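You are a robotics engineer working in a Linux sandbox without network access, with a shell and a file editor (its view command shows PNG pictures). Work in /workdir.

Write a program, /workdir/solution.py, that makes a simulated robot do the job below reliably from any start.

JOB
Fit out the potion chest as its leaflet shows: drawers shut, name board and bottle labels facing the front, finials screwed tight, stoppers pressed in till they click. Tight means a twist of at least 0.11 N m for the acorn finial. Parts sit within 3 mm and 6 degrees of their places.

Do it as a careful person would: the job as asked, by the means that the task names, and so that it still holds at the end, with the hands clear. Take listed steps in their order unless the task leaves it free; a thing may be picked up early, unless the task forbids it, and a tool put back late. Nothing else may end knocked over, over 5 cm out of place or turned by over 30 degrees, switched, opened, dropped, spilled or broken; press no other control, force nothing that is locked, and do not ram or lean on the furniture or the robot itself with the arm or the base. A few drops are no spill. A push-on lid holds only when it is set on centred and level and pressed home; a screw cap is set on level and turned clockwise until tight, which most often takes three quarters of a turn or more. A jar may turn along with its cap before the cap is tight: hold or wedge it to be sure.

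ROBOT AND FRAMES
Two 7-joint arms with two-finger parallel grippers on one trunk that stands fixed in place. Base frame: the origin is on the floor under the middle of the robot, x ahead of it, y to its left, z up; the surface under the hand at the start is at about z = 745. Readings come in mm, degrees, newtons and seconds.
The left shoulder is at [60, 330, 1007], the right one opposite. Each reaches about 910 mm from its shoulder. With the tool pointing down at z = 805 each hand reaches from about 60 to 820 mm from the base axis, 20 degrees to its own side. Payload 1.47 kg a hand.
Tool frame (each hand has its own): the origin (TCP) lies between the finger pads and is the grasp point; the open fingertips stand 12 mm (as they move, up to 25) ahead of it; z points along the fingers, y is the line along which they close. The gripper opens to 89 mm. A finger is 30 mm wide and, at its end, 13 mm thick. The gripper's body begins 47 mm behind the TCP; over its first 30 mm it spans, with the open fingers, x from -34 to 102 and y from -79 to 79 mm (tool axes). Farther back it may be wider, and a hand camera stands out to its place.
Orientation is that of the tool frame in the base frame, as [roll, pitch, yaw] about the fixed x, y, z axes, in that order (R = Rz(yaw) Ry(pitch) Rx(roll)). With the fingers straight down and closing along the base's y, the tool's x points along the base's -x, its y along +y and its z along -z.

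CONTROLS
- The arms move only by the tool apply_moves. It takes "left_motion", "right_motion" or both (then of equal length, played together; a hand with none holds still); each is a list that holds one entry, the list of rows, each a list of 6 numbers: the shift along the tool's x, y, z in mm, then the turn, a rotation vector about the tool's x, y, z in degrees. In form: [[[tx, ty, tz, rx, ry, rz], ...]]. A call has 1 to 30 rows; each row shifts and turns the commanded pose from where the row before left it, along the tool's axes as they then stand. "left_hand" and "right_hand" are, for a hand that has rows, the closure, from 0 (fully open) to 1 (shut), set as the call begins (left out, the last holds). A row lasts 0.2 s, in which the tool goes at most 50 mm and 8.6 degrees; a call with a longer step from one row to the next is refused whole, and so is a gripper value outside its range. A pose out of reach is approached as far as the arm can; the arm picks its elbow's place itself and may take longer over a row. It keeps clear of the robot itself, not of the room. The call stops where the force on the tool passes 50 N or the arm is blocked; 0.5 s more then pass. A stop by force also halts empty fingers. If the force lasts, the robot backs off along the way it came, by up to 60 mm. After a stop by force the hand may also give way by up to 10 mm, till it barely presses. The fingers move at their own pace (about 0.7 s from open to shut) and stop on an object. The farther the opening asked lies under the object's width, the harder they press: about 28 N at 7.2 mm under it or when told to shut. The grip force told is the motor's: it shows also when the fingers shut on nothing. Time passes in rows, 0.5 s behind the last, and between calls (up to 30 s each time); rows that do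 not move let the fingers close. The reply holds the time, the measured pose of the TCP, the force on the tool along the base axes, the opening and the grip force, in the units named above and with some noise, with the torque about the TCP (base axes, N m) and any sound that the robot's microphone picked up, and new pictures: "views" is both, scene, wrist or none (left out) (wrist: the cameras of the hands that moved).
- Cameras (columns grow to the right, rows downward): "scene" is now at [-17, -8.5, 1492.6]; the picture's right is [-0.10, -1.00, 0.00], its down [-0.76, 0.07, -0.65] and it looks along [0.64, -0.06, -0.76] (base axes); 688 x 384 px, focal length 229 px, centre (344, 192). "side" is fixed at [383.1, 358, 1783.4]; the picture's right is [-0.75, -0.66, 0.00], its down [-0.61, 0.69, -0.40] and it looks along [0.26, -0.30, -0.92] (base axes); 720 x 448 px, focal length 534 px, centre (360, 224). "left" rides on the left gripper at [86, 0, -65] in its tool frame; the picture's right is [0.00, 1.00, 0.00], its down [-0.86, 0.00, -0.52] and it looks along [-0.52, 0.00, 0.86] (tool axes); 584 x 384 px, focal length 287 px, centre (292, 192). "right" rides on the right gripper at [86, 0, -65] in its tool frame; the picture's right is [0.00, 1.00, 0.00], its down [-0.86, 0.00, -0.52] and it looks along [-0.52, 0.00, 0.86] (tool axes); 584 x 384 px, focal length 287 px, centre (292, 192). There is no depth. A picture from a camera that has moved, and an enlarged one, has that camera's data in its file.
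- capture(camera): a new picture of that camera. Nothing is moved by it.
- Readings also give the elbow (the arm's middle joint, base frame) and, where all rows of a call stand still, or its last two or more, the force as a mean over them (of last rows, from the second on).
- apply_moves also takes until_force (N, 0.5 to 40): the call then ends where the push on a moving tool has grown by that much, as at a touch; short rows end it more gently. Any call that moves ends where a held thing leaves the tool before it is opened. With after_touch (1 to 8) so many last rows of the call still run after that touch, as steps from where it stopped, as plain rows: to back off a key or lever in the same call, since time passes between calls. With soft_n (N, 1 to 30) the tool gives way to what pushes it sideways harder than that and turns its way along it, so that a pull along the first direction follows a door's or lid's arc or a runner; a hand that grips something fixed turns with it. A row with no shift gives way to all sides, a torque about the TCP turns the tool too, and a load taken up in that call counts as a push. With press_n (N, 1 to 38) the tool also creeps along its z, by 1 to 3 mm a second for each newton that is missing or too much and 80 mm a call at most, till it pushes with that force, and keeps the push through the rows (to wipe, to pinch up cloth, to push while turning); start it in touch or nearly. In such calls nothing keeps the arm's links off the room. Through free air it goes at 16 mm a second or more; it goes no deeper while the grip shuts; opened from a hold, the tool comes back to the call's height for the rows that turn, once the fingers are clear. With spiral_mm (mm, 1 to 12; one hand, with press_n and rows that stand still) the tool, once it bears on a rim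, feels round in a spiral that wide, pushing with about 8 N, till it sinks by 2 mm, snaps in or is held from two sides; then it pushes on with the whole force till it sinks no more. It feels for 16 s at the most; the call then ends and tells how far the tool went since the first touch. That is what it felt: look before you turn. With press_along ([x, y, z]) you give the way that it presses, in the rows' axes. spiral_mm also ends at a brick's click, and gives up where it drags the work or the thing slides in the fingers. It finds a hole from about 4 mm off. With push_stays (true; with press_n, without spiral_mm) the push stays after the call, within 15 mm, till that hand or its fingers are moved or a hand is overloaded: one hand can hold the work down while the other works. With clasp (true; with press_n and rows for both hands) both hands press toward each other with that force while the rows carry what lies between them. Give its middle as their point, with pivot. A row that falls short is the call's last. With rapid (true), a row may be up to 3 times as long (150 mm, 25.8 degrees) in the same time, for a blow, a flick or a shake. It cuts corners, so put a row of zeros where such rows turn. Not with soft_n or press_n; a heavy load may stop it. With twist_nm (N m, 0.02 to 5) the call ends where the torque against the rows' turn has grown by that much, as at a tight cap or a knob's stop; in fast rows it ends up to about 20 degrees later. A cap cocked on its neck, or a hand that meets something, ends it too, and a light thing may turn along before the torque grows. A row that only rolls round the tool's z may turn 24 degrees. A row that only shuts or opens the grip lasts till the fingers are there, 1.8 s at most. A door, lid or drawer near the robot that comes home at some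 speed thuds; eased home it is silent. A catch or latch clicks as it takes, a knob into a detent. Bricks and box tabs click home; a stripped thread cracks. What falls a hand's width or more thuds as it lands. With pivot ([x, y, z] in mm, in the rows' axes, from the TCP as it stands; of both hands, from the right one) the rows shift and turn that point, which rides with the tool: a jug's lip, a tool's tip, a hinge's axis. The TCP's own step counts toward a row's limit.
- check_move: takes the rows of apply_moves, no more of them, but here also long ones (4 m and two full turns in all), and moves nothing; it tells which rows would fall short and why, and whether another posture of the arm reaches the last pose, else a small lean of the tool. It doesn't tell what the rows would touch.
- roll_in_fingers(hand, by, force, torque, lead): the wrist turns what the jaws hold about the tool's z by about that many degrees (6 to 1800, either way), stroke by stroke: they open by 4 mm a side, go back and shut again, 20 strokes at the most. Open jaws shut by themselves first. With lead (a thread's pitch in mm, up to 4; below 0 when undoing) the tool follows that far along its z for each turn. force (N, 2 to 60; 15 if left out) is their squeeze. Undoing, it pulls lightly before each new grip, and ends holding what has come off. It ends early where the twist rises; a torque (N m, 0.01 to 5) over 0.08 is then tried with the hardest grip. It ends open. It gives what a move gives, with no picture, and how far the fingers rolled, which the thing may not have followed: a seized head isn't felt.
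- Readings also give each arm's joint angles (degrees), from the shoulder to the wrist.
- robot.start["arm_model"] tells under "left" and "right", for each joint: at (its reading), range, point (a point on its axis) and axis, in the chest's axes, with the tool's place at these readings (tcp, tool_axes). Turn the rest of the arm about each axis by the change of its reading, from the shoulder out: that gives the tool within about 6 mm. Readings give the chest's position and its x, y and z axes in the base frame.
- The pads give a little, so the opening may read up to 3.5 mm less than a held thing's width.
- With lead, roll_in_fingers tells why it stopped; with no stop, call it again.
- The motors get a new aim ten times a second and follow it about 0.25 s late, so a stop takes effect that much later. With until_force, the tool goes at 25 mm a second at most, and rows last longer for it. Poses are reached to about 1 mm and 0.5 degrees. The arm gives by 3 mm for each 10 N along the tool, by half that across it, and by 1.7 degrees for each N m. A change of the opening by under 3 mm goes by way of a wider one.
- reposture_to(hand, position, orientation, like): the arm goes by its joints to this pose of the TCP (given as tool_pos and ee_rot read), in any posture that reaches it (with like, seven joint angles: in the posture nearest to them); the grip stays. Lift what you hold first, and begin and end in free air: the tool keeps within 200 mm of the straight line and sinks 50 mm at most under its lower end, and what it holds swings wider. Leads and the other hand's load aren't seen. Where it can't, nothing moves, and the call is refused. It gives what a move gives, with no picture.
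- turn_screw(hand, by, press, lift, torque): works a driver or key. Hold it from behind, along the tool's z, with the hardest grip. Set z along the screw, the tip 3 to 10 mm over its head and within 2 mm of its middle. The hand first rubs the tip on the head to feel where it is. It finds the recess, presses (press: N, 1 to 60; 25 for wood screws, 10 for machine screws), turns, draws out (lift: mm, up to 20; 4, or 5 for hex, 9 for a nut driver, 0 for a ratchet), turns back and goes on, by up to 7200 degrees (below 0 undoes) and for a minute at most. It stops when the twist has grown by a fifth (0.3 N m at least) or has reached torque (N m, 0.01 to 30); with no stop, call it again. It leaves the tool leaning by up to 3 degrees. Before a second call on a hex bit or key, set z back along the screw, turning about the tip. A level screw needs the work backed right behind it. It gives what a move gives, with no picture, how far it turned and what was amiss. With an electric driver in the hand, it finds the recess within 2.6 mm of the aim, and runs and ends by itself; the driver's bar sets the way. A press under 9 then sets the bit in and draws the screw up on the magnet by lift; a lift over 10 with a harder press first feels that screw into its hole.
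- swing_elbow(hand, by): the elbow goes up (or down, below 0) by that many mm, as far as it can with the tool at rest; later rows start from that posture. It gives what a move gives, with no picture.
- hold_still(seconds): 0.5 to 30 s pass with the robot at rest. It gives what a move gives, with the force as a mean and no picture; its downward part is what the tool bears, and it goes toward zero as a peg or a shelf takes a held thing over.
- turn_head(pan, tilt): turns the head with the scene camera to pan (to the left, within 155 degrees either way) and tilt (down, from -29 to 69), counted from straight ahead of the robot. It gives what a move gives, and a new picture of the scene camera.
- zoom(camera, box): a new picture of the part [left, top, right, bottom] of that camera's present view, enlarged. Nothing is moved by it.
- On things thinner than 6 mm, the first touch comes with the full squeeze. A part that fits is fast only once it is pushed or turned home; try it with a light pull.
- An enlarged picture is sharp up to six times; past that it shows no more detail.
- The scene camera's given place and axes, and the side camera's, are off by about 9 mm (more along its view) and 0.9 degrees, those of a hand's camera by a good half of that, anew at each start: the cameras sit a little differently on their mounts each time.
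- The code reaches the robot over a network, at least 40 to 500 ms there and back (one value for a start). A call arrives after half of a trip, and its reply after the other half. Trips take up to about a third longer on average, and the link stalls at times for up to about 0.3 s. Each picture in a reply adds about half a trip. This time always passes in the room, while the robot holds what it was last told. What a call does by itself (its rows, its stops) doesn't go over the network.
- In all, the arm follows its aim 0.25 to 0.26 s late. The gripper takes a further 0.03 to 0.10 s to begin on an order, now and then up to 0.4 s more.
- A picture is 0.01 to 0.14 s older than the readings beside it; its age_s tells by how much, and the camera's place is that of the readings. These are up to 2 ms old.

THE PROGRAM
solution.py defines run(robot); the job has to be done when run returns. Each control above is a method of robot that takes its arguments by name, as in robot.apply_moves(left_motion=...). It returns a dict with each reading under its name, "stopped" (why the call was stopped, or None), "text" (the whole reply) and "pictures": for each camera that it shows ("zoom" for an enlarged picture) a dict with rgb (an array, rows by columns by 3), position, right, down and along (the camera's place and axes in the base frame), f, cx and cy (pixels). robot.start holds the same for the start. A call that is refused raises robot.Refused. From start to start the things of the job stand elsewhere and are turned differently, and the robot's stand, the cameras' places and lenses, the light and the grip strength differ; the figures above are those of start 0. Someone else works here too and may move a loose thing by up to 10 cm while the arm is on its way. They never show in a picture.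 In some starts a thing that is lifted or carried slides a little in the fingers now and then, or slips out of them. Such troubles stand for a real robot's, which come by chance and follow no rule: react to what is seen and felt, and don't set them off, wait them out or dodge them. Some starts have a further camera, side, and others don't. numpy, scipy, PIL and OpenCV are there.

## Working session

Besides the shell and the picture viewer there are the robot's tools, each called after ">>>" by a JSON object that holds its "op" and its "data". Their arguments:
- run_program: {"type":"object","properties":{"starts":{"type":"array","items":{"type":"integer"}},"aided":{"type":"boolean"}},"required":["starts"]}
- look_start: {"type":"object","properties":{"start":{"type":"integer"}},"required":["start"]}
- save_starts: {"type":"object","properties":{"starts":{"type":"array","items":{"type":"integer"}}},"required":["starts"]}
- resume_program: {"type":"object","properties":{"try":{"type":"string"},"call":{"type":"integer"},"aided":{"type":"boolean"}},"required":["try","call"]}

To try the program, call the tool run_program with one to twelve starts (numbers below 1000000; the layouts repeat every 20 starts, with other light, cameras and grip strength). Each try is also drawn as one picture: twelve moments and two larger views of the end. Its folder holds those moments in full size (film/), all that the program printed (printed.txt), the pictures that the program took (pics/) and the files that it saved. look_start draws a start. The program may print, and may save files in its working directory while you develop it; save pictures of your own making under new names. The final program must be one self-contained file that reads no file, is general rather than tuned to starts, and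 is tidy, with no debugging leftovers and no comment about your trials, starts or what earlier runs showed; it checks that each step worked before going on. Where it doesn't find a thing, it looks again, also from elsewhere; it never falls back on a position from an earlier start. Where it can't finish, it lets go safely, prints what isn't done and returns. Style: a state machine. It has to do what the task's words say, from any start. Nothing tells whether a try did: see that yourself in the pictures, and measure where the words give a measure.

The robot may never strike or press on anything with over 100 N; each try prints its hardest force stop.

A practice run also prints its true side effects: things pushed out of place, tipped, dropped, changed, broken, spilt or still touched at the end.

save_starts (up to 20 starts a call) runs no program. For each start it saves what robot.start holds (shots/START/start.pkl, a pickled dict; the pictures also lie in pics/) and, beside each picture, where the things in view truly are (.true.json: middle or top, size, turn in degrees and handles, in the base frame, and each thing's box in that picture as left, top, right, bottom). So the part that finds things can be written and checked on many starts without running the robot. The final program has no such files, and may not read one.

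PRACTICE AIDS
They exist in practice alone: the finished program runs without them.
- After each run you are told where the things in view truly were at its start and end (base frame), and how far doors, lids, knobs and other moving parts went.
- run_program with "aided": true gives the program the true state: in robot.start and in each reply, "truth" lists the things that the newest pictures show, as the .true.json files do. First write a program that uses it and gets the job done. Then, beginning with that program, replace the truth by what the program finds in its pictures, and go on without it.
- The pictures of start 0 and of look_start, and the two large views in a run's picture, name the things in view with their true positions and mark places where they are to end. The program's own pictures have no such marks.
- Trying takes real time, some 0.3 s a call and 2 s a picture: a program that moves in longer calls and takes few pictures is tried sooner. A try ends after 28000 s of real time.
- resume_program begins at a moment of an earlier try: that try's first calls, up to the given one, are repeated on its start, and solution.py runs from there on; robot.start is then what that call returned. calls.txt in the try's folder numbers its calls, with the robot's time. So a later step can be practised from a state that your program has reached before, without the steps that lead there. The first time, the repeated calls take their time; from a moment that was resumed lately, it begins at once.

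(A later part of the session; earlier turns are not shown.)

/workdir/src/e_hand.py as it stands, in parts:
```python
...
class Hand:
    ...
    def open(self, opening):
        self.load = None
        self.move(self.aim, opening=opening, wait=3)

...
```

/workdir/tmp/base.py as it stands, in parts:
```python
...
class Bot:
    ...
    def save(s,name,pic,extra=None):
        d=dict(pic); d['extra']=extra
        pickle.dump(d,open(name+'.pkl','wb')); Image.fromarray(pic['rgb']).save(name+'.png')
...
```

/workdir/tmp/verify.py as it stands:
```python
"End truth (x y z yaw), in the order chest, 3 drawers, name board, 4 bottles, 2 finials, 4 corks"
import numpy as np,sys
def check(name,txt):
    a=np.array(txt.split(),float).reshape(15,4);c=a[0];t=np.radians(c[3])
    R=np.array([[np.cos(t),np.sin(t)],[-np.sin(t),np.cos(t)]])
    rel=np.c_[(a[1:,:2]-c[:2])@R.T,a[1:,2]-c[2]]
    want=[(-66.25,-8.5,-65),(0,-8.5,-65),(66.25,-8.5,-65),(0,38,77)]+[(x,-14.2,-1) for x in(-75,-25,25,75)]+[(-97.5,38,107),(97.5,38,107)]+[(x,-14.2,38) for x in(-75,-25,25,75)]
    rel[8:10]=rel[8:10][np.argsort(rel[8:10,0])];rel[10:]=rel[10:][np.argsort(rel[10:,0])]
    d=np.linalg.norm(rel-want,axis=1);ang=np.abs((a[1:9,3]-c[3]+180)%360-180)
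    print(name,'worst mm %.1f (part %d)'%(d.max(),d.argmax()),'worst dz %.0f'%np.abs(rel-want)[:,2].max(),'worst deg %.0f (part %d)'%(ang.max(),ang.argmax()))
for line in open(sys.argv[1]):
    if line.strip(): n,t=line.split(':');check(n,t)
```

View /workdir/runs/049_start302/film.png

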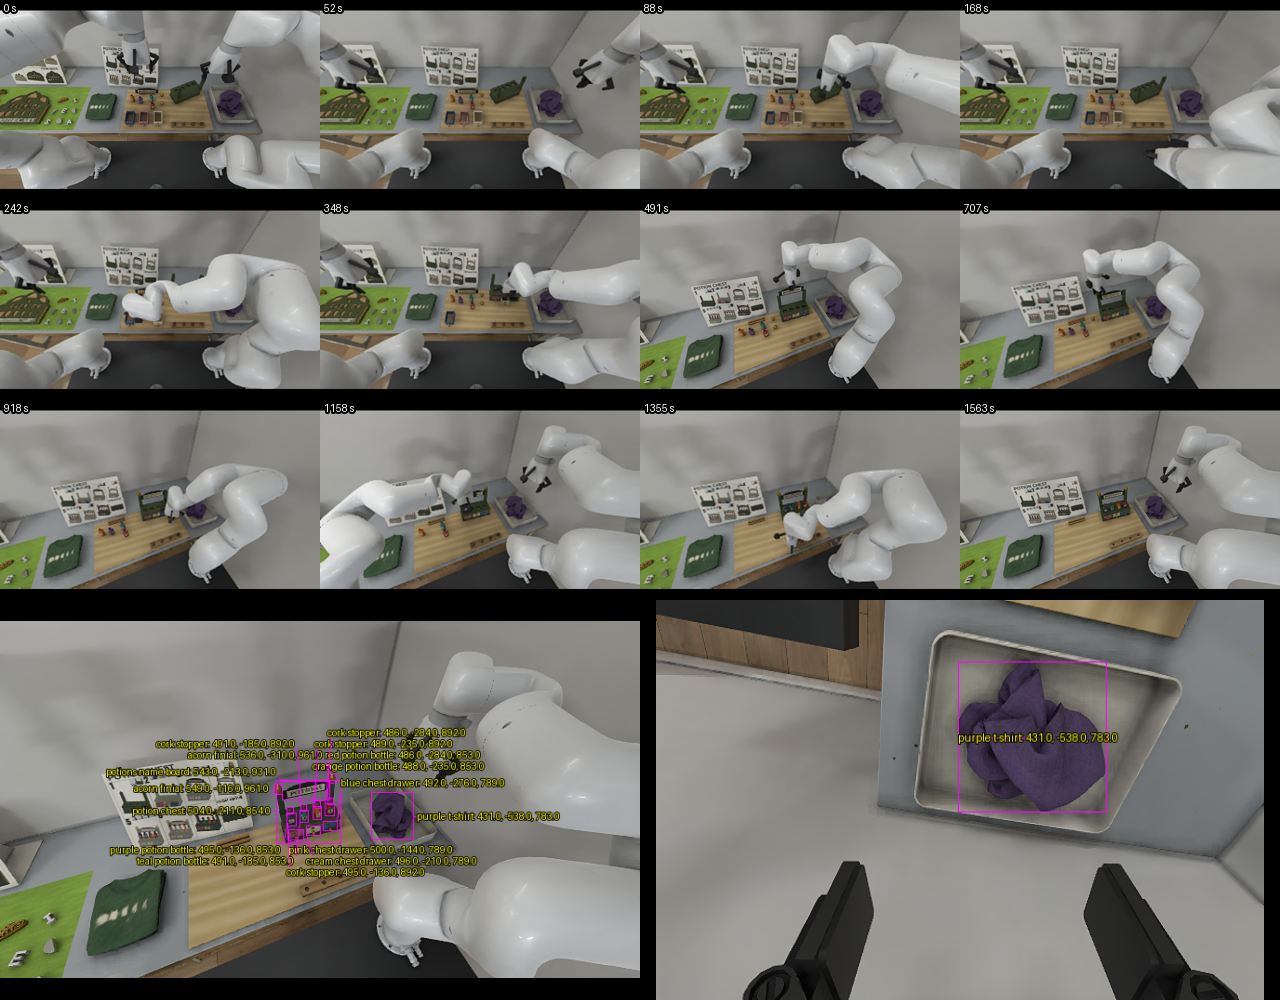

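>>> {"op": "run_program", "data": {"starts": [300,303,305,309,311,312,314,315,338,322,327,358], "aided": false}}

```text
start 300: the program ran to its end; ended at 1464 s after 519 calls; force stops 0; side effects: none; picture: runs/050_start300/film.png
truly, at the start (base frame, mm): potion chest middle [683.0, -133.0, 854.0], turned -87.0 degrees; pink chest drawer middle [469.0, 152.0, 773.0], turned -87.0 degrees; cream chest drawer middle [473.0, 57.0, 773.0], turned -87.0 degrees; blue chest drawer middle [464.0, 247.0, 773.0], turned -87.0 degrees; potions name board middle [701.0, 158.0, 783.0], turned -87.0 degrees; purple potion bottle middle [600.0, 183.0, 789.0], turned -62.0 degrees; teal potion bottle middle [628.0, 115.0, 789.0], turned -117.0 degrees; orange potion bottle middle [621.0, 255.0, 789.0], turned -102.0 degrees; red potion bottle middle [567.0, 88.0, 789.0], turned 34.0 degrees; acorn finial middle [609.0, 41.0, 770.0], turned 110.0 degrees; acorn finial middle [677.0, 37.0, 770.0], turned 93.0 degrees; cork stopper middle [441.0, -55.0, 770.0], turned 93.0 degrees; cork stopper middle [444.0, -115.0, 770.0], turned 93.0 degrees; cork stopper middle [447.0, -175.0, 770.0], turned 93.0 degrees; cork stopper middle [450.0, -234.0, 770.0], turned 93.0 degrees; chest project board middle [574.0, 2.0, 755.0], turned -87.0 degrees
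truly, at the end (base frame, mm): potion chest middle [582.0, -138.0, 854.0], turned -89.0 degrees; pink chest drawer middle [573.0, -72.0, 789.0], turned -89.0 degrees; cream chest drawer middle [574.0, -137.0, 789.0], turned -89.0 degrees; blue chest drawer middle [575.0, -204.0, 789.0], turned -89.0 degrees; potions name board middle [621.0, -137.0, 931.0], turned -89.0 degrees; purple potion bottle middle [567.0, -63.0, 853.0], turned -90.0 degrees; teal potion bottle middle [567.0, -113.0, 853.0], turned -89.0 degrees; orange potion bottle middle [568.0, -163.0, 853.0], turned -89.0 degrees; red potion bottle middle [569.0, -213.0, 853.0], turned -89.0 degrees; acorn finial middle [619.0, -40.0, 961.0], turned 83.0 degrees; acorn finial middle [622.0, -235.0, 961.0], turned 105.0 degrees; cork stopper middle [567.0, -113.0, 892.0], turned -124.0 degrees; cork stopper middle [567.0, -63.0, 892.0], turned -156.0 degrees; cork stopper middle [568.0, -163.0, 892.0], turned -106.0 degrees; cork stopper middle [569.0, -213.0, 892.0], turned -157.0 degrees; sign letter a middle [437.0, 647.0, 751.0], turned -70.0 degrees
the chest is fitted out

start 303: the program ran to its end; ended at 1294 s after 517 calls; force stops 0; side effects: none; picture: runs/050_start303/film.png
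truly, at the start (base frame, mm): potion chest middle [574.0, -281.0, 854.0], turned -88.0 degrees; pink chest drawer middle [366.0, 8.0, 773.0], turned -88.0 degrees; cream chest drawer middle [368.0, -87.0, 773.0], turned -88.0 degrees; blue chest drawer middle [363.0, 103.0, 773.0], turned -88.0 degrees; potions name board middle [598.0, 10.0, 783.0], turned -88.0 degrees; purple potion bottle middle [495.0, 24.0, 789.0], turned 154.0 degrees; teal potion bottle middle [524.0, -32.0, 789.0], turned -118.0 degrees; orange potion bottle middle [520.0, 108.0, 789.0], turned -103.0 degrees; red potion bottle middle [460.0, -44.0, 789.0], turned -68.0 degrees; acorn finial middle [509.0, -125.0, 770.0], turned -73.0 degrees; acorn finial middle [572.0, -111.0, 770.0], turned 92.0 degrees; cork stopper middle [334.0, -198.0, 770.0], turned 92.0 degrees; cork stopper middle [336.0, -258.0, 770.0], turned 92.0 degrees; cork stopper middle [337.0, -318.0, 770.0], turned 92.0 degrees; cork stopper middle [339.0, -378.0, 770.0], turned 92.0 degrees; chest project board middle [467.0, -144.0, 755.0], turned -88.0 degrees
truly, at the end (base frame, mm): potion chest middle [576.0, -280.0, 854.0], turned -88.0 degrees; pink chest drawer middle [566.0, -214.0, 789.0], turned -88.0 degrees; cream chest drawer middle [568.0, -281.0, 789.0], turned -88.0 degrees; blue chest drawer middle [570.0, -346.0, 789.0], turned -88.0 degrees; potions name board middle [614.0, -279.0, 931.0], turned -88.0 degrees; purple potion bottle middle [559.0, -205.0, 853.0], turned -89.0 degrees; teal potion bottle middle [561.0, -255.0, 853.0], turned -89.0 degrees; orange potion bottle middle [562.0, -306.0, 853.0], turned -88.0 degrees; red potion bottle middle [565.0, -355.0, 853.0], turned -88.0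 degrees; acorn finial middle [611.0, -181.0, 961.0], turned -95.0 degrees; acorn finial middle [617.0, -376.0, 961.0], turned -51.0 degrees; cork stopper middle [561.0, -255.0, 892.0], turned -90.0 degrees; cork stopper middle [559.0, -205.0, 892.0], turned -94.0 degrees; cork stopper middle [562.0, -306.0, 892.0], turned -112.0 degrees; cork stopper middle [565.0, -355.0, 892.0], turned -90.0 degrees; sign letter a middle [337.0, 497.0, 751.0], turned -70.0 degrees
the chest is fitted out

start 305: the program ran to its end; ended at 1303 s after 511 calls; force stops 0; side effects: none; picture: runs/050_start305/film.png
truly, at the start (base frame, mm): potion chest middle [566.0, -179.0, 854.0], turned -88.0 degrees; pink chest drawer middle [356.0, 110.0, 773.0], turned -88.0 degrees; cream chest drawer middle [359.0, 15.0, 773.0], turned -88.0 degrees; blue chest drawer middle [353.0, 205.0, 773.0], turned -88.0 degrees; potions name board middle [588.0, 112.0, 783.0], turned -88.0 degrees; purple potion bottle middle [506.0, 147.0, 789.0], turned -130.0 degrees; teal potion bottle middle [515.0, 70.0, 789.0], turned -118.0 degrees; orange potion bottle middle [510.0, 210.0, 789.0], turned -103.0 degrees; red potion bottle middle [450.0, 58.0, 789.0], turned -68.0 degrees; acorn finial middle [487.0, -11.0, 770.0], turned 92.0 degrees; acorn finial middle [562.0, -9.0, 770.0], turned 92.0 degrees; cork stopper middle [325.0, -97.0, 770.0], turned 92.0 degrees; cork stopper middle [327.0, -157.0, 770.0], turned 92.0 degrees; cork stopper middle [329.0, -216.0, 770.0], turned 92.0 degrees; cork stopper middle [331.0, -276.0, 770.0], turned 92.0 degrees; chest project board middle [458.0, -42.0, 755.0], turned -88.0 degrees
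truly, at the end (base frame, mm): potion chest middle [567.0, -178.0, 854.0], turned -88.0 degrees; pink chest drawer middle [556.0, -112.0, 789.0], turned -88.0 degrees; cream chest drawer middle [558.0, -179.0, 789.0], turned -88.0 degrees; blue chest drawer middle [561.0, -245.0, 789.0], turned -88.0 degrees; potions name board middle [605.0, -178.0, 931.0], turned -88.0 degrees; purple potion bottle middle [550.0, -104.0, 853.0], turned -88.0 degrees; teal potion bottle middle [551.0, -154.0, 853.0], turned -88.0 degrees; orange potion bottle middle [553.0, -204.0, 853.0], turned -88.0 degrees; red potion bottle middle [555.0, -253.0, 853.0], turned -87.0 degrees; acorn finial middle [602.0, -80.0, 961.0], turned 84.0 degrees; acorn finial middle [608.0, -274.0, 961.0], turned 65.0 degrees; cork stopper middle [553.0, -204.0, 892.0], turned -145.0 degrees; cork stopper middle [551.0, -154.0, 892.0], turned -152.0 degrees; cork stopper middle [550.0, -104.0, 892.0], turned -128.0 degrees; cork stopper middle [555.0, -253.0, 892.0], turned -131.0 degrees; purple t-shirt middle [481.0, -538.0, 783.0]
lift: the blue drawer slipped out of the fingers
the chest is fitted out

start 309: the program ran to its end; ended at 1333 s after 482 calls; force stops 0; side effects: none; picture: runs/050_start309/film.png
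truly, at the start (base frame, mm): potion chest middle [568.0, -196.0, 854.0], turned -88.0 degrees; pink chest drawer middle [359.0, 93.0, 773.0], turned -88.0 degrees; cream chest drawer middle [362.0, -2.0, 773.0], turned -88.0 degrees; blue chest drawer middle [357.0, 188.0, 773.0], turned -88.0 degrees; potions name board middle [592.0, 95.0, 783.0], turned -88.0 degrees; purple potion bottle middle [491.0, 122.0, 789.0], turned -63.0 degrees; teal potion bottle middle [518.0, 53.0, 789.0], turned -118.0 degrees; orange potion bottle middle [514.0, 193.0, 789.0], turned -103.0 degrees; red potion bottle middle [451.0, 60.0, 789.0], turned 119.0 degrees; acorn finial middle [503.0, -42.0, 770.0], turned -163.0 degrees; acorn finial middle [565.0, -26.0, 770.0], turned 92.0 degrees; cork stopper middle [328.0, -113.0, 770.0], turned 92.0 degrees; cork stopper middle [329.0, -173.0, 770.0], turned 92.0 degrees; cork stopper middle [331.0, -233.0, 770.0], turned 92.0 degrees; cork stopper middle [332.0, -293.0, 770.0], turned 92.0 degrees; chest project board middle [461.0, -59.0, 755.0], turned -88.0 degrees
truly, at the end (base frame, mm): potion chest middle [570.0, -195.0, 854.0], turned -89.0 degrees; pink chest drawer middle [560.0, -129.0, 789.0], turned -89.0 degrees; cream chest drawer middle [561.0, -195.0, 789.0], turned -89.0 degrees; blue chest drawer middle [563.0, -261.0, 789.0], turned -89.0 degrees; potions name board middle [608.0, -194.0, 931.0], turned -89.0 degrees; purple potion bottle middle [554.0, -120.0, 853.0], turned -89.0 degrees; teal potion bottle middle [555.0, -170.0, 853.0], turned -89.0 degrees; orange potion bottle middle [556.0, -220.0, 853.0], turned -87.0 degrees; red potion bottle middle [557.0, -270.0, 853.0], turned -89.0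 degrees; acorn finial middle [606.0, -97.0, 961.0], turned 172.0 degrees; acorn finial middle [610.0, -292.0, 961.0], turned 60.0 degrees; cork stopper middle [554.0, -120.0, 892.0], turned -156.0 degrees; cork stopper middle [556.0, -220.0, 892.0], turned -136.0 degrees; cork stopper middle [555.0, -170.0, 892.0], turned -127.0 degrees; cork stopper middle [557.0, -270.0, 892.0], turned -104.0 degrees; purple t-shirt middle [481.0, -538.0, 783.0]
the chest is fitted out

start 311: the program ran to its end; ended at 1477 s after 480 calls; force stops 0; side effects: none; picture: runs/050_start311/film.png
truly, at the start (base frame, mm): potion chest middle [518.0, -237.0, 854.0], turned -90.0 degrees; pink chest drawer middle [315.0, 57.0, 773.0], turned -90.0 degrees; cream chest drawer middle [316.0, -38.0, 773.0], turned -90.0 degrees; blue chest drawer middle [337.0, 167.0, 773.0], turned 131.0 degrees; potions name board middle [548.0, 54.0, 783.0], turned -90.0 degrees; purple potion bottle middle [448.0, 83.0, 789.0], turned -65.0 degrees; teal potion bottle middle [473.0, 13.0, 789.0], turned -120.0 degrees; orange potion bottle middle [487.0, 156.0, 789.0], turned 94.0 degrees; red potion bottle middle [408.0, 2.0, 789.0], turned -70.0 degrees; acorn finial middle [444.0, -67.0, 770.0], turned 90.0 degrees; acorn finial middle [507.0, -60.0, 770.0], turned -160.0 degrees; cork stopper middle [279.0, -149.0, 770.0], turned 90.0 degrees; cork stopper middle [280.0, -209.0, 770.0], turned 90.0 degrees; cork stopper middle [280.0, -269.0, 770.0], turned 90.0 degrees; cork stopper middle [281.0, -329.0, 770.0], turned 90.0 degrees; chest leaflet middle [722.0, 78.0, 878.0], turned -94.0 degrees
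truly, at the end (base frame, mm): potion chest middle [520.0, -235.0, 854.0], turned -89.0 degrees; pink chest drawer middle [510.0, -169.0, 789.0], turned -89.0 degrees; cream chest drawer middle [511.0, -235.0, 789.0], turned -89.0 degrees; blue chest drawer middle [512.0, -302.0, 789.0], turned -89.0 degrees; potions name board middle [558.0, -235.0, 931.0], turned -89.0 degrees; purple potion bottle middle [504.0, -160.0, 853.0], turned -89.0 degrees; teal potion bottle middle [505.0, -211.0, 853.0], turned -90.0 degrees; orange potion bottle middle [505.0, -260.0, 853.0], turned -88.0 degrees; red potion bottle middle [507.0, -310.0, 853.0], turned -89.0 degrees; acorn finial middle [556.0, -137.0, 961.0], turned 70.0 degrees; acorn finial middle [559.0, -332.0, 961.0], turned 90.0 degrees; cork stopper middle [504.0, -160.0, 892.0], turned -148.0 degrees; cork stopper middle [505.0, -260.0, 892.0], turned -145.0 degrees; cork stopper middle [505.0, -211.0, 892.0], turned -132.0 degrees; cork stopper middle [507.0, -310.0, 892.0], turned -139.0 degrees; purple t-shirt middle [431.0, -588.0, 783.0]
the chest is fitted out

start 312: the program ran to its end; ended at 1444 s after 516 calls; force stops 0; side effects: none; picture: runs/050_start312/film.png
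truly, at the start (base frame, mm): potion chest middle [613.0, -232.0, 854.0], turned -90.0 degrees; pink chest drawer middle [411.0, 62.0, 773.0], turned -90.0 degrees; cream chest drawer middle [412.0, -33.0, 773.0], turned -90.0 degrees; blue chest drawer middle [411.0, 157.0, 773.0], turned -90.0 degrees; potions name board middle [644.0, 58.0, 783.0], turned -90.0 degrees; purple potion bottle middle [544.0, 88.0, 789.0], turned -65.0 degrees; teal potion bottle middle [584.0, 34.0, 789.0], turned 105.0 degrees; orange potion bottle middle [569.0, 158.0, 789.0], turned -105.0 degrees; red potion bottle middle [504.0, 8.0, 789.0], turned -70.0 degrees; acorn finial middle [540.0, -62.0, 770.0], turned 90.0 degrees; acorn finial middle [624.0, -78.0, 770.0], turned 47.0 degrees; cork stopper middle [375.0, -143.0, 770.0], turned 90.0 degrees; cork stopper middle [375.0, -203.0, 770.0], turned 90.0 degrees; cork stopper middle [375.0, -263.0, 770.0], turned 90.0 degrees; cork stopper middle [376.0, -323.0, 770.0], turned 90.0 degrees; chest project board middle [510.0, -92.0, 755.0], turned -90.0 degrees
truly, at the end (base frame, mm): potion chest middle [614.0, -247.0, 854.0], turned -90.0 degrees; pink chest drawer middle [605.0, -181.0, 789.0], turned -90.0 degrees; cream chest drawer middle [605.0, -247.0, 789.0], turned -90.0 degrees; blue chest drawer middle [605.0, -313.0, 789.0], turned -90.0 degrees; potions name board middle [651.0, -247.0, 931.0], turned -90.0 degrees; purple potion bottle middle [599.0, -172.0, 853.0], turned -90.0 degrees; teal potion bottle middle [599.0, -222.0, 853.0], turned -90.0 degrees; orange potion bottle middle [599.0, -272.0, 853.0], turned -88.0 degrees; red potion bottle middle [599.0, -321.0, 853.0], turned -92.0 degrees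; acorn finial middle [652.0, -150.0, 961.0], turned -110.0 degrees; acorn finial middle [651.0, -345.0, 961.0], turned -139.0 degrees; cork stopper middle [599.0, -272.0, 892.0], turned -136.0 degrees; cork stopper middle [599.0, -222.0, 892.0], turned -131.0 degrees; cork stopper middle [599.0, -172.0, 892.0], turned -99.0 degrees; cork stopper middle [599.0, -321.0, 892.0], turned -104.0 degrees; sign letter a middle [387.0, 547.0, 751.0], turned -70.0 degrees
the chest is fitted out

start 314: the program ran to its end; ended at 1396 s after 473 calls; force stops 0; side effects: none; picture: runs/050_start314/film.png
truly, at the start (base frame, mm): potion chest middle [520.0, -230.0, 854.0], turned -90.0 degrees; pink chest drawer middle [319.0, 65.0, 773.0], turned -90.0 degrees; cream chest drawer middle [335.0, -34.0, 773.0], turned 157.0 degrees; blue chest drawer middle [319.0, 160.0, 773.0], turned -90.0 degrees; potions name board middle [552.0, 60.0, 783.0], turned -90.0 degrees; purple potion bottle middle [445.0, 93.0, 789.0], turned 165.0 degrees; teal potion bottle middle [477.0, 20.0, 789.0], turned -120.0 degrees; orange potion bottle middle [477.0, 160.0, 789.0], turned -105.0 degrees; red potion bottle middle [422.0, -1.0, 789.0], turned 19.0 degrees; acorn finial middle [447.0, -60.0, 770.0], turned 90.0 degrees; acorn finial middle [513.0, -44.0, 770.0], turned 131.0 degrees; cork stopper middle [282.0, -140.0, 770.0], turned 90.0 degrees; cork stopper middle [282.0, -200.0, 770.0], turned 90.0 degrees; cork stopper middle [282.0, -260.0, 770.0], turned 90.0 degrees; cork stopper middle [282.0, -320.0, 770.0], turned 90.0 degrees; chest leaflet middle [719.0, 161.0, 878.0], turned -89.0 degrees
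truly, at the end (base frame, mm): potion chest middle [522.0, -229.0, 854.0], turned -90.0 degrees; pink chest drawer middle [514.0, -162.0, 789.0], turned -90.0 degrees; cream chest drawer middle [513.0, -229.0, 789.0], turned -90.0 degrees; blue chest drawer middle [513.0, -296.0, 789.0], turned -90.0 degrees; potions name board middle [560.0, -229.0, 931.0], turned -90.0 degrees; purple potion bottle middle [508.0, -155.0, 853.0], turned -91.0 degrees; teal potion bottle middle [507.0, -204.0, 853.0], turned -91.0 degrees; orange potion bottle middle [507.0, -254.0, 853.0], turned -90.0 degrees; red potion bottle middle [507.0, -304.0, 853.0], turned -90.0 degrees; acorn finial middle [560.0, -132.0, 961.0], turned 82.0 degrees; acorn finial middle [559.0, -327.0, 961.0], turned 91.0 degrees; cork stopper middle [508.0, -155.0, 892.0], turned -142.0 degrees; cork stopper middle [507.0, -204.0, 892.0], turned -127.0 degrees; cork stopper middle [507.0, -254.0, 892.0], turned -163.0 degrees; cork stopper middle [507.0, -304.0, 892.0], turned -142.0 degrees; purple t-shirt middle [431.0, -588.0, 783.0]
the chest is fitted out

start 315: the program ran to its end; ended at 1518 s after 531 calls; force stops 0; side effects: none; picture: runs/050_start315/film.png
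truly, at the start (base frame, mm): potion chest middle [621.0, -204.0, 854.0], turned -91.0 degrees; pink chest drawer middle [425.0, 94.0, 773.0], turned -91.0 degrees; cream chest drawer middle [424.0, -1.0, 773.0], turned -91.0 degrees; blue chest drawer middle [454.0, 205.0, 773.0], turned 176.0 degrees; potions name board middle [658.0, 85.0, 783.0], turned -91.0 degrees; purple potion bottle middle [558.0, 117.0, 789.0], turned -66.0 degrees; teal potion bottle middle [582.0, 47.0, 789.0], turned -121.0 degrees; orange potion bottle middle [584.0, 187.0, 789.0], turned -106.0 degrees; red potion bottle middle [517.0, 38.0, 789.0], turned -71.0 degrees; acorn finial middle [551.0, -33.0, 770.0], turned 89.0 degrees; acorn finial middle [626.0, -34.0, 770.0], turned 89.0 degrees; cork stopper middle [384.0, -110.0, 770.0], turned 89.0 degrees; cork stopper middle [383.0, -170.0, 770.0], turned 89.0 degrees; cork stopper middle [382.0, -230.0, 770.0], turned 89.0 degrees; cork stopper middle [381.0, -290.0, 770.0], turned 89.0 degrees; folded green t-shirt middle [507.0, 406.0, 776.0], turned -89.0 degrees
truly, at the end (base frame, mm): potion chest middle [623.0, -204.0, 854.0], turned -91.0 degrees; pink chest drawer middle [615.0, -139.0, 789.0], turned -91.0 degrees; cream chest drawer middle [614.0, -204.0, 789.0], turned -91.0 degrees; blue chest drawer middle [613.0, -270.0, 789.0], turned -91.0 degrees; potions name board middle [661.0, -205.0, 931.0], turned -91.0 degrees; purple potion bottle middle [609.0, -129.0, 853.0], turned -92.0 degrees; teal potion bottle middle [609.0, -179.0, 853.0], turned -92.0 degrees; orange potion bottle middle [608.0, -229.0, 853.0], turned -92.0 degrees; red potion bottle middle [607.0, -278.0, 853.0], turned -92.0 degrees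; acorn finial middle [662.0, -107.0, 961.0], turned 149.0 degrees; acorn finial middle [659.0, -302.0, 961.0], turned 37.0 degrees; cork stopper middle [609.0, -179.0, 892.0], turned -113.0 degrees; cork stopper middle [608.0, -229.0, 892.0], turned -134.0 degrees; cork stopper middle [609.0, -129.0, 892.0], turned -75.0 degrees; cork stopper middle [607.0, -278.0, 892.0], turned -119.0 degrees; sign letter a middle [387.0, 597.0, 751.0], turned -70.0 degrees
align: the purple bottle's stopper slipped out of the fingers
the chest is fitted out

start 338: the program ran to its end; ended at 1304 s after 504 calls; force stops 0; side effects: none; picture: runs/050_start338/film.png
truly, at the start (base frame, mm): potion chest middle [622.0, -79.0, 854.0], turned 161.0 degrees; pink chest drawer middle [428.0, 199.0, 773.0], turned -91.0 degrees; cream chest drawer middle [428.0, 104.0, 773.0], turned -91.0 degrees; blue chest drawer middle [429.0, 294.0, 773.0], turned -91.0 degrees; potions name board middle [661.0, 192.0, 783.0], turned -91.0 degrees; purple potion bottle middle [561.0, 223.0, 789.0], turned -66.0 degrees; teal potion bottle middle [586.0, 153.0, 789.0], turned -121.0 degrees; orange potion bottle middle [587.0, 293.0, 789.0], turned -106.0 degrees; red potion bottle middle [520.0, 143.0, 789.0], turned -71.0 degrees; acorn finial middle [575.0, 57.0, 770.0], turned -147.0 degrees; acorn finial middle [644.0, 62.0, 770.0], turned 86.0 degrees; cork stopper middle [389.0, -5.0, 770.0], turned 89.0 degrees; cork stopper middle [389.0, -65.0, 770.0], turned 89.0 degrees; cork stopper middle [388.0, -125.0, 770.0], turned 89.0 degrees; cork stopper middle [387.0, -185.0, 770.0], turned 89.0 degrees; chest project board middle [525.0, 43.0, 755.0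], turned -91.0 degrees
truly, at the end (base frame, mm): potion chest middle [584.0, -117.0, 854.0], turned -91.0 degrees; pink chest drawer middle [575.0, -50.0, 789.0], turned -90.0 degrees; cream chest drawer middle [575.0, -117.0, 789.0], turned -90.0 degrees; blue chest drawer middle [574.0, -183.0, 789.0], turned -91.0 degrees; potions name board middle [622.0, -117.0, 931.0], turned -91.0 degrees; purple potion bottle middle [570.0, -42.0, 853.0], turned -92.0 degrees; teal potion bottle middle [569.0, -91.0, 853.0], turned -90.0 degrees; orange potion bottle middle [569.0, -141.0, 853.0], turned -89.0 degrees; red potion bottle middle [569.0, -191.0, 853.0], turned -91.0 degrees; acorn finial middle [622.0, -20.0, 961.0], turned -162.0 degrees; acorn finial middle [621.0, -215.0, 961.0], turned 98.0 degrees; cork stopper middle [569.0, -91.0, 892.0], turned -153.0 degrees; cork stopper middle [569.0, -191.0, 892.0], turned -145.0 degrees; cork stopper middle [570.0, -42.0, 892.0], turned -135.0 degrees; cork stopper middle [569.0, -141.0, 892.0], turned -140.0 degrees; folded green t-shirt middle [507.0, 506.0, 776.0], turned -89.0 degrees
the chest is fitted out

start 322: the program ran to its end; ended at 1365 s after 477 calls; force stops 0; side effects: none; picture: runs/050_start322/film.png
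truly, at the start (base frame, mm): potion chest middle [517.0, -213.0, 854.0], turned 116.0 degrees; pink chest drawer middle [302.0, 90.0, 773.0], turned -90.0 degrees; cream chest drawer middle [302.0, -5.0, 773.0], turned -90.0 degrees; blue chest drawer middle [302.0, 185.0, 773.0], turned -90.0 degrees; potions name board middle [534.0, 86.0, 783.0], turned -90.0 degrees; purple potion bottle middle [442.0, 123.0, 789.0], turned -15.0 degrees; teal potion bottle middle [459.0, 45.0, 789.0], turned -120.0 degrees; orange potion bottle middle [459.0, 185.0, 789.0], turned -105.0 degrees; red potion bottle middle [394.0, 35.0, 789.0], turned -70.0 degrees; acorn finial middle [429.0, -35.0, 770.0], turned 90.0 degrees; acorn finial middle [504.0, -34.0, 770.0], turned 90.0 degrees; cork stopper middle [264.0, -115.0, 770.0], turned 90.0 degrees; cork stopper middle [264.0, -175.0, 770.0], turned 90.0 degrees; cork stopper middle [264.0, -235.0, 770.0], turned 90.0 degrees; cork stopper middle [264.0, -295.0, 770.0], turned 90.0 degrees; chest project board middle [399.0, -65.0, 755.0], turned -90.0 degrees
truly, at the end (base frame, mm): potion chest middle [506.0, -203.0, 854.0], turned -91.0 degrees; pink chest drawer middle [499.0, -136.0, 789.0], turned -90.0 degrees; cream chest drawer middle [498.0, -203.0, 789.0], turned -91.0 degrees; blue chest drawer middle [497.0, -269.0, 789.0], turned -91.0 degrees; potions name board middle [545.0, -204.0, 931.0], turned -91.0 degrees; purple potion bottle middle [493.0, -128.0, 853.0], turned -91.0 degrees; teal potion bottle middle [493.0, -177.0, 853.0], turned -90.0 degrees; orange potion bottle middle [492.0, -227.0, 853.0], turned -89.0 degrees; red potion bottle middle [492.0, -277.0, 853.0], turned -90.0 degrees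; acorn finial middle [546.0, -106.0, 961.0], turned 82.0 degrees; acorn finial middle [543.0, -301.0, 961.0], turned 56.0 degrees; cork stopper middle [493.0, -128.0, 892.0], turned -133.0 degrees; cork stopper middle [492.0, -227.0, 892.0], turned -139.0 degrees; cork stopper middle [493.0, -177.0, 892.0], turned -158.0 degrees; cork stopper middle [492.0, -277.0, 892.0], turned -139.0 degrees; purple t-shirt middle [431.0, -538.0, 783.0]
the chest is fitted out

start 327: the program ran to its end; ended at 1490 s after 522 calls; force stops 0; side effects: none; picture: runs/050_start327/film.png
truly, at the start (base frame, mm): potion chest middle [571.0, -238.0, 854.0], turned 163.0 degrees; pink chest drawer middle [378.0, 42.0, 773.0], turned -92.0 degrees; cream chest drawer middle [376.0, -67.0, 773.0], turned 104.0 degrees; blue chest drawer middle [394.0, 123.0, 773.0], turned -76.0 degrees; potions name board middle [611.0, 29.0, 783.0], turned -92.0 degrees; purple potion bottle middle [512.0, 63.0, 789.0], turned -67.0 degrees; teal potion bottle middle [534.0, -8.0, 789.0], turned -122.0 degrees; orange potion bottle middle [539.0, 132.0, 789.0], turned -107.0 degrees; red potion bottle middle [469.0, -16.0, 789.0], turned -72.0 degrees; acorn finial middle [511.0, -79.0, 770.0], turned 126.0 degrees; acorn finial middle [576.0, -90.0, 770.0], turned 88.0 degrees; cork stopper middle [333.0, -161.0, 770.0], turned 88.0 degrees; cork stopper middle [331.0, -221.0, 770.0], turned 88.0 degrees; cork stopper middle [329.0, -281.0, 770.0], turned 88.0 degrees; cork stopper middle [327.0, -341.0, 770.0], turned 88.0 degrees; chest project board middle [470.0, -116.0, 755.0], turned -92.0 degrees
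truly, at the end (base frame, mm): potion chest middle [538.0, -259.0, 854.0], turned -107.0 degrees; pink chest drawer middle [550.0, -193.0, 789.0], turned -107.0 degrees; cream chest drawer middle [530.0, -256.0, 789.0], turned -107.0 degrees; blue chest drawer middle [510.0, -319.0, 789.0], turned -108.0 degrees; potions name board middle [574.0, -270.0, 931.0], turned -107.0 degrees; purple potion bottle middle [547.0, -182.0, 853.0], turned -108.0 degrees; teal potion bottle middle [532.0, -230.0, 853.0], turned -108.0 degrees; orange potion bottle middle [517.0, -278.0, 853.0], turned -108.0 degrees; red potion bottle middle [502.0, -325.0, 853.0], turned -109.0 degrees; acorn finial middle [604.0, -177.0, 961.0], turned 111.0 degrees; acorn finial middle [545.0, -363.0, 961.0], turned 80.0 degrees; cork stopper middle [547.0, -182.0, 892.0], turned -143.0 degrees; cork stopper middle [532.0, -230.0, 892.0], turned -150.0 degrees; cork stopper middle [517.0, -278.0, 892.0], turned -136.0 degrees; cork stopper middle [502.0, -325.0, 892.0], turned -136.0 degrees; sign letter a middle [337.0, 547.0, 751.0], turned -70.0 degrees
align: the blue drawer slipped out of the fingers
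the chest is fitted out

start 358: the program ran to its end; ended at 1301 s after 491 calls; force stops 0; side effects: none; picture: runs/050_start358/film.png
truly, at the start (base frame, mm): potion chest middle [622.0, -79.0, 854.0], turned 161.0 degrees; pink chest drawer middle [429.0, 199.0, 773.0], turned -91.0 degrees; cream chest drawer middle [428.0, 104.0, 773.0], turned -91.0 degrees; blue chest drawer middle [429.0, 294.0, 773.0], turned -91.0 degrees; potions name board middle [661.0, 192.0, 783.0], turned -91.0 degrees; purple potion bottle middle [561.0, 223.0, 789.0], turned -66.0 degrees; teal potion bottle middle [586.0, 153.0, 789.0], turned -121.0 degrees; orange potion bottle middle [587.0, 293.0, 789.0], turned -106.0 degrees; red potion bottle middle [521.0, 143.0, 789.0], turned -71.0 degrees; acorn finial middle [575.0, 57.0, 770.0], turned -147.0 degrees; acorn finial middle [644.0, 62.0, 770.0], turned 86.0 degrees; cork stopper middle [389.0, -6.0, 770.0], turned 89.0 degrees; cork stopper middle [389.0, -66.0, 770.0], turned 89.0 degrees; cork stopper middle [388.0, -126.0, 770.0], turned 89.0 degrees; cork stopper middle [387.0, -186.0, 770.0], turned 89.0 degrees; chest project board middle [525.0, 43.0, 755.0], turned -91.0 degrees
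truly, at the end (base frame, mm): potion chest middle [582.0, -116.0, 854.0], turned -92.0 degrees; pink chest drawer middle [576.0, -50.0, 789.0], turned -92.0 degrees; cream chest drawer middle [573.0, -116.0, 789.0], turned -92.0 degrees; blue chest drawer middle [571.0, -182.0, 789.0], turned -92.0 degrees; potions name board middle [620.0, -118.0, 931.0], turned -92.0 degrees; purple potion bottle middle [570.0, -41.0, 853.0], turned -93.0 degrees; teal potion bottle middle [568.0, -91.0, 853.0], turned -92.0 degrees; orange potion bottle middle [567.0, -141.0, 853.0], turned -90.0 degrees; red potion bottle middle [565.0, -190.0, 853.0], turned -92.0 degrees; acorn finial middle [623.0, -20.0, 961.0], turned -156.0 degrees; acorn finial middle [616.0, -215.0, 961.0], turned 82.0 degrees; cork stopper middle [567.0, -141.0, 892.0], turned -166.0 degrees; cork stopper middle [568.0, -91.0, 892.0], turned -131.0 degrees; cork stopper middle [570.0, -41.0, 892.0], turned -125.0 degrees; cork stopper middle [565.0, -190.0, 892.0], turned -148.0 degrees; folded green t-shirt middle [507.0, 505.0, 776.0], turned -89.0 degrees
the chest is fitted out
```

```bash
cd /workdir; cat > tmp/end050.txt <<'E'
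300: 582 -138 854 -89 573 -72 789 -89 574 -137 789 -89 575 -204 789 -89 621 -137 931 -89 567 -63 853 -90 567 -113 853 -89 568 -163 853 -89 569 -213 853 -89 619 -40 961 0 622 -235 961 0 567 -113 892 0 567 -63 892 0 568 -163 892 0 569 -213 892 0
303: 576 -280 854 -88 566 -214 789 -88 568 -281 789 -88 570 -346 789 -88 614 -279 931 -88 559 -205 853 -89 561 -255 853 -89 562 -306 853 -88 565 -355 853 -88 611 -181 961 0 617 -376 961 0 561 -255 892 0 559 -205 892 0 562 -306 892 0 565 -355 892 0
305: 567 -178 854 -88 556 -112 789 -88 558 -179 789 -88 561 -245 789 -88 605 -178 931 -88 550 -104 853 -88 551 -154 853 -88 553 -204 853 -88 555 -253 853 -87 602 -80 961 0 608 -274 961 0 553 -204 892 0 551 -154 892 0 550 -104 892 0 555 -253 892 0
309: 570 -195 854 -89 560 -129 789 -89 561 -195 789 -89 563 -261 789 -89 608 -194 931 -89 554 -120 853 -89 555 -170 853 -89 556 -220 853 -87 557 -270 853 -89 606 -97 961 0 610 -292 961 0 554 -120 892 0 556 -220 892 0 555 -170 892 0 557 -270 892 0
311: 520 -235 854 -89 510 -169 789 -89 511 -235 789 -89 512 -302 789 -89 558 -235 931 -89 504 -160 853 -89 505 -211 853 -90 505 -260 853 -88 507 -310 853 -89 556 -137 961 0 559 -332 961 0 504 -160 892 0 505 -260 892 0 505 -211 892 0 507 -310 892 0
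312: 614 -247 854 -90 605 -181 789 -90 605 -247 789 -90 605 -313 789 -90 651 -247 931 -90 599 -172 853 -90 599 -222 853 -90 599 -272 853 -88 599 -321 853 -92 652 -150 961 0 651 -345 961 0 599 -272 892 0 599 -222 892 0 599 -172 892 0 599 -321 892 0
314: 522 -229 854 -90 514 -162 789 -90 513 -229 789 -90 513 -296 789 -90 560 -229 931 -90 508 -155 853 -91 507 -204 853 -91 507 -254 853 -90 507 -304 853 -90 560 -132 961 0 559 -327 961 0 508 -155 892 0 507 -204 892 0 507 -254 892 0 507 -304 892 0
315: 623 -204 854 -91 615 -139 789 -91 614 -204 789 -91 613 -270 789 -91 661 -205 931 -91 609 -129 853 -92 609 -179 853 -92 608 -229 853 -92 607 -278 853 -92 662 -107 961 0 659 -302 961 0 609 -179 892 0 608 -229 892 0 609 -129 892 0 607 -278 892 0
338: 584 -117 854 -91 575 -50 789 -90 575 -117 789 -90 574 -183 789 -91 622 -117 931 -91 570 -42 853 -92 569 -91 853 -90 569 -141 853 -89 569 -191 853 -91 622 -20 961 0 621 -215 961 0 569 -91 892 0 569 -191 892 0 570 -42 892 0 569 -141 892 0
322: 506 -203 854 -91 499 -136 789 -90 498 -203 789 -91 497 -269 789 -91 545 -204 931 -91 493 -128 853 -91 493 -177 853 -90 492 -227 853 -89 492 -277 853 -90 546 -106 961 0 543 -301 961 0 493 -128 892 0 492 -227 892 0 493 -177 892 0 492 -277 892 0
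327: 538 -259 854 -107 550 -193 789 -107 530 -256 789 -107 510 -319 789 -108 574 -270 931 -107 547 -182 853 -108 532 -230 853 -108 517 -278 853 -108 502 -325 853 -109 604 -177 961 0 545 -363 961 0 547 -182 892 0 532 -230 892 0 517 -278 892 0 502 -325 892 0
358: 582 -116 854 -92 576 -50 789 -92 573 -116 789 -92 571 -182 789 -92 620 -118 931 -92 570 -41 853 -93 568 -91 853 -92 567 -141 853 -90 565 -190 853 -92 623 -20 961 0 616 -215 961 0 567 -141 892 0 568 -91 892 0 570 -41 892 0 565 -190 892 0
E
python tmp/verify.py tmp/end050.txt; cat runs/049_*/printed.txt runs/050_*/printed.txt | sort | uniq -c; cmp solution.py tmp/final_v2.py && cmp solution.py runs/050_start358/solution.py && echo same; ls runs/050_start327/pics | tail -6; ls runs/049_start302/pics | grep png | tr '\n' ' '
```

```text
300 worst mm 1.3 (part 1) worst dz 0 worst deg 1 (part 4)
303 worst mm 0.9 (part 1) worst dz 0 worst deg 1 (part 4)
305 worst mm 1.3 (part 3) worst dz 0 worst deg 1 (part 7)
309 worst mm 0.6 (part 4) worst dz 0 worst deg 2 (part 6)
311 worst mm 1.3 (part 6) worst dz 0 worst deg 1 (part 5)
312 worst mm 1.3 (part 7) worst dz 0 worst deg 2 (part 6)
314 worst mm 1.1 (part 9) worst dz 0 worst deg 1 (part 4)
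315 worst mm 1.5 (part 0) worst dz 0 worst deg 1 (part 4)
338 worst mm 1.8 (part 0) worst dz 0 worst deg 2 (part 6)
322 worst mm 1.7 (part 7) worst dz 0 worst deg 2 (part 6)
327 worst mm 1.6 (part 7) worst dz 0 worst deg 2 (part 7)
358 worst mm 0.8 (part 5) worst dz 0 worst deg 2 (part 6)
      1 align: the blue drawer slipped out of the fingers
      1 align: the purple bottle's stopper slipped out of the fingers
      1 align: the red bottle's stopper slipped out of the fingers
      1 align: the right finial slipped out of the fingers
      1 grasp: the cream drawer is not between the fingers
      1 grasp: the fingers did not shut on the pink drawer as they should
      1 grasp: the fingers met something on their way down to the pink drawer
      1 grasp: the left finial is not between the fingers
      1 insert: the cream drawer sticks on its way in
      1 insert: the purple bottle does not go in
      2 insert: the right finial does not go in
      1 lift: the blue drawer slipped out of the fingers
      1 lift: the left finial slipped out of the fingers
      1 lift: the teal bottle's stopper slipped out of the fingers
     24 the chest is fitted out
same
566_right.json
566_right.png
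569_right.json
569_right.png
572_right.json
572_right.png
000_left.png 000_right.png 000_scene.png 000_side.png 002_left.png 005_right.png 012_left.png 026_right.png 038_right.png 040_right.png 043_right.png 045_right.png 050_right.png 053_right.png 060_left.png 062_left.png 065_left.png 067_left.png 069_left.png 072_left.png 080_right.png 085_right.png 089_right.png 097_right.png 102_right.png 105_right.png 109_right.png 114_right.png 116_right.png 119_right.png 138_right.png 142_right.png 145_right.png 149_right.png 151_right.png 154_right.png 183_right.png 186_right.png 189_right.png 194_right.png 197_right.png 200_right.png 224_right.png 230_right.png 233_right.png 237_right.png 242_right.png 243_scene.png 244_zoom.png 247_right.png 248_scene.png 249_zoom.png 254_scene.png 255_zoom.png 258_scene.png 259_zoom.png 264_right.png 268_right.png 271_right.png 277_right.png 280_right.png 283_right.png 296_right.png 300_right.png 303_right.png 310_right.png 315_right.png 318_right.png 405_right.png 408_right.png 475_right.png 484_right.png 487_right.png 491_right.png 494_right.png 497_right.png 510_right.png 515_left.png 518_left.png 526_left.png 530_left.png 533_left.png 547_left.png 554_right.png 557_right.png 560_right.png 564_right.png 567_right.png 575_right.png 578_right.png 581_right.png 587_right.png 593_right.png 596_right.png 604_right.png 607_right.png 610_right.png 614_right.png 616_right.png 623_right.png 626_right.png 630_right.png 634_right.png 637_right.png 647_right.png 650_right.png 654_right.png 657_right.png 659_right.png 662_right.png 672_right.png 675_right.png 678_right.png 683_right.png 685_right.png 688_right.png 701_right.png 704_right.png 707_right.png 712_right.png 714_right.png 717_right.png 726_right.png 729_right.png 732_right.png 736_right.png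 742_right.png 745_right.png 748_right.png 754_right.png 756_right.png 759_right.png 767_right.png 770_right.png 773_right.png 
```

```bash
cd /workdir; python - <<'E'
from PIL import Image, ImageDraw
import glob
runs=sorted(glob.glob('runs/050_start*'))
W,H=438,288
m=Image.new('RGB',(W*4,H*3))
for i,r in enumerate(runs):
    p=sorted(glob.glob(r+'/pics/*.png'))[-1]
    im=Image.open(p).convert('RGB').crop((110,20,474,260)).resize((W,H),Image.LANCZOS)
    ImageDraw.Draw(im).text((4,4),r[-3:],fill='yellow')
    m.paste(im,(W*(i%4),H*(i//4)))
m.save('tmp/last_views.png')
m=Image.new('RGB',(584*3,384*2))
for i,n in enumerate((310,315,318,405,408,475)):
    im=Image.open(f'runs/049_start302/pics/{n}_right.png').convert('RGB')
    ImageDraw.Draw(im).text((4,4),str(n),fill='yellow')
    m.paste(im,(584*(i%3),384*(i//3)))
m.save('tmp/fin302.png')
E
```

```text
(no output)
```

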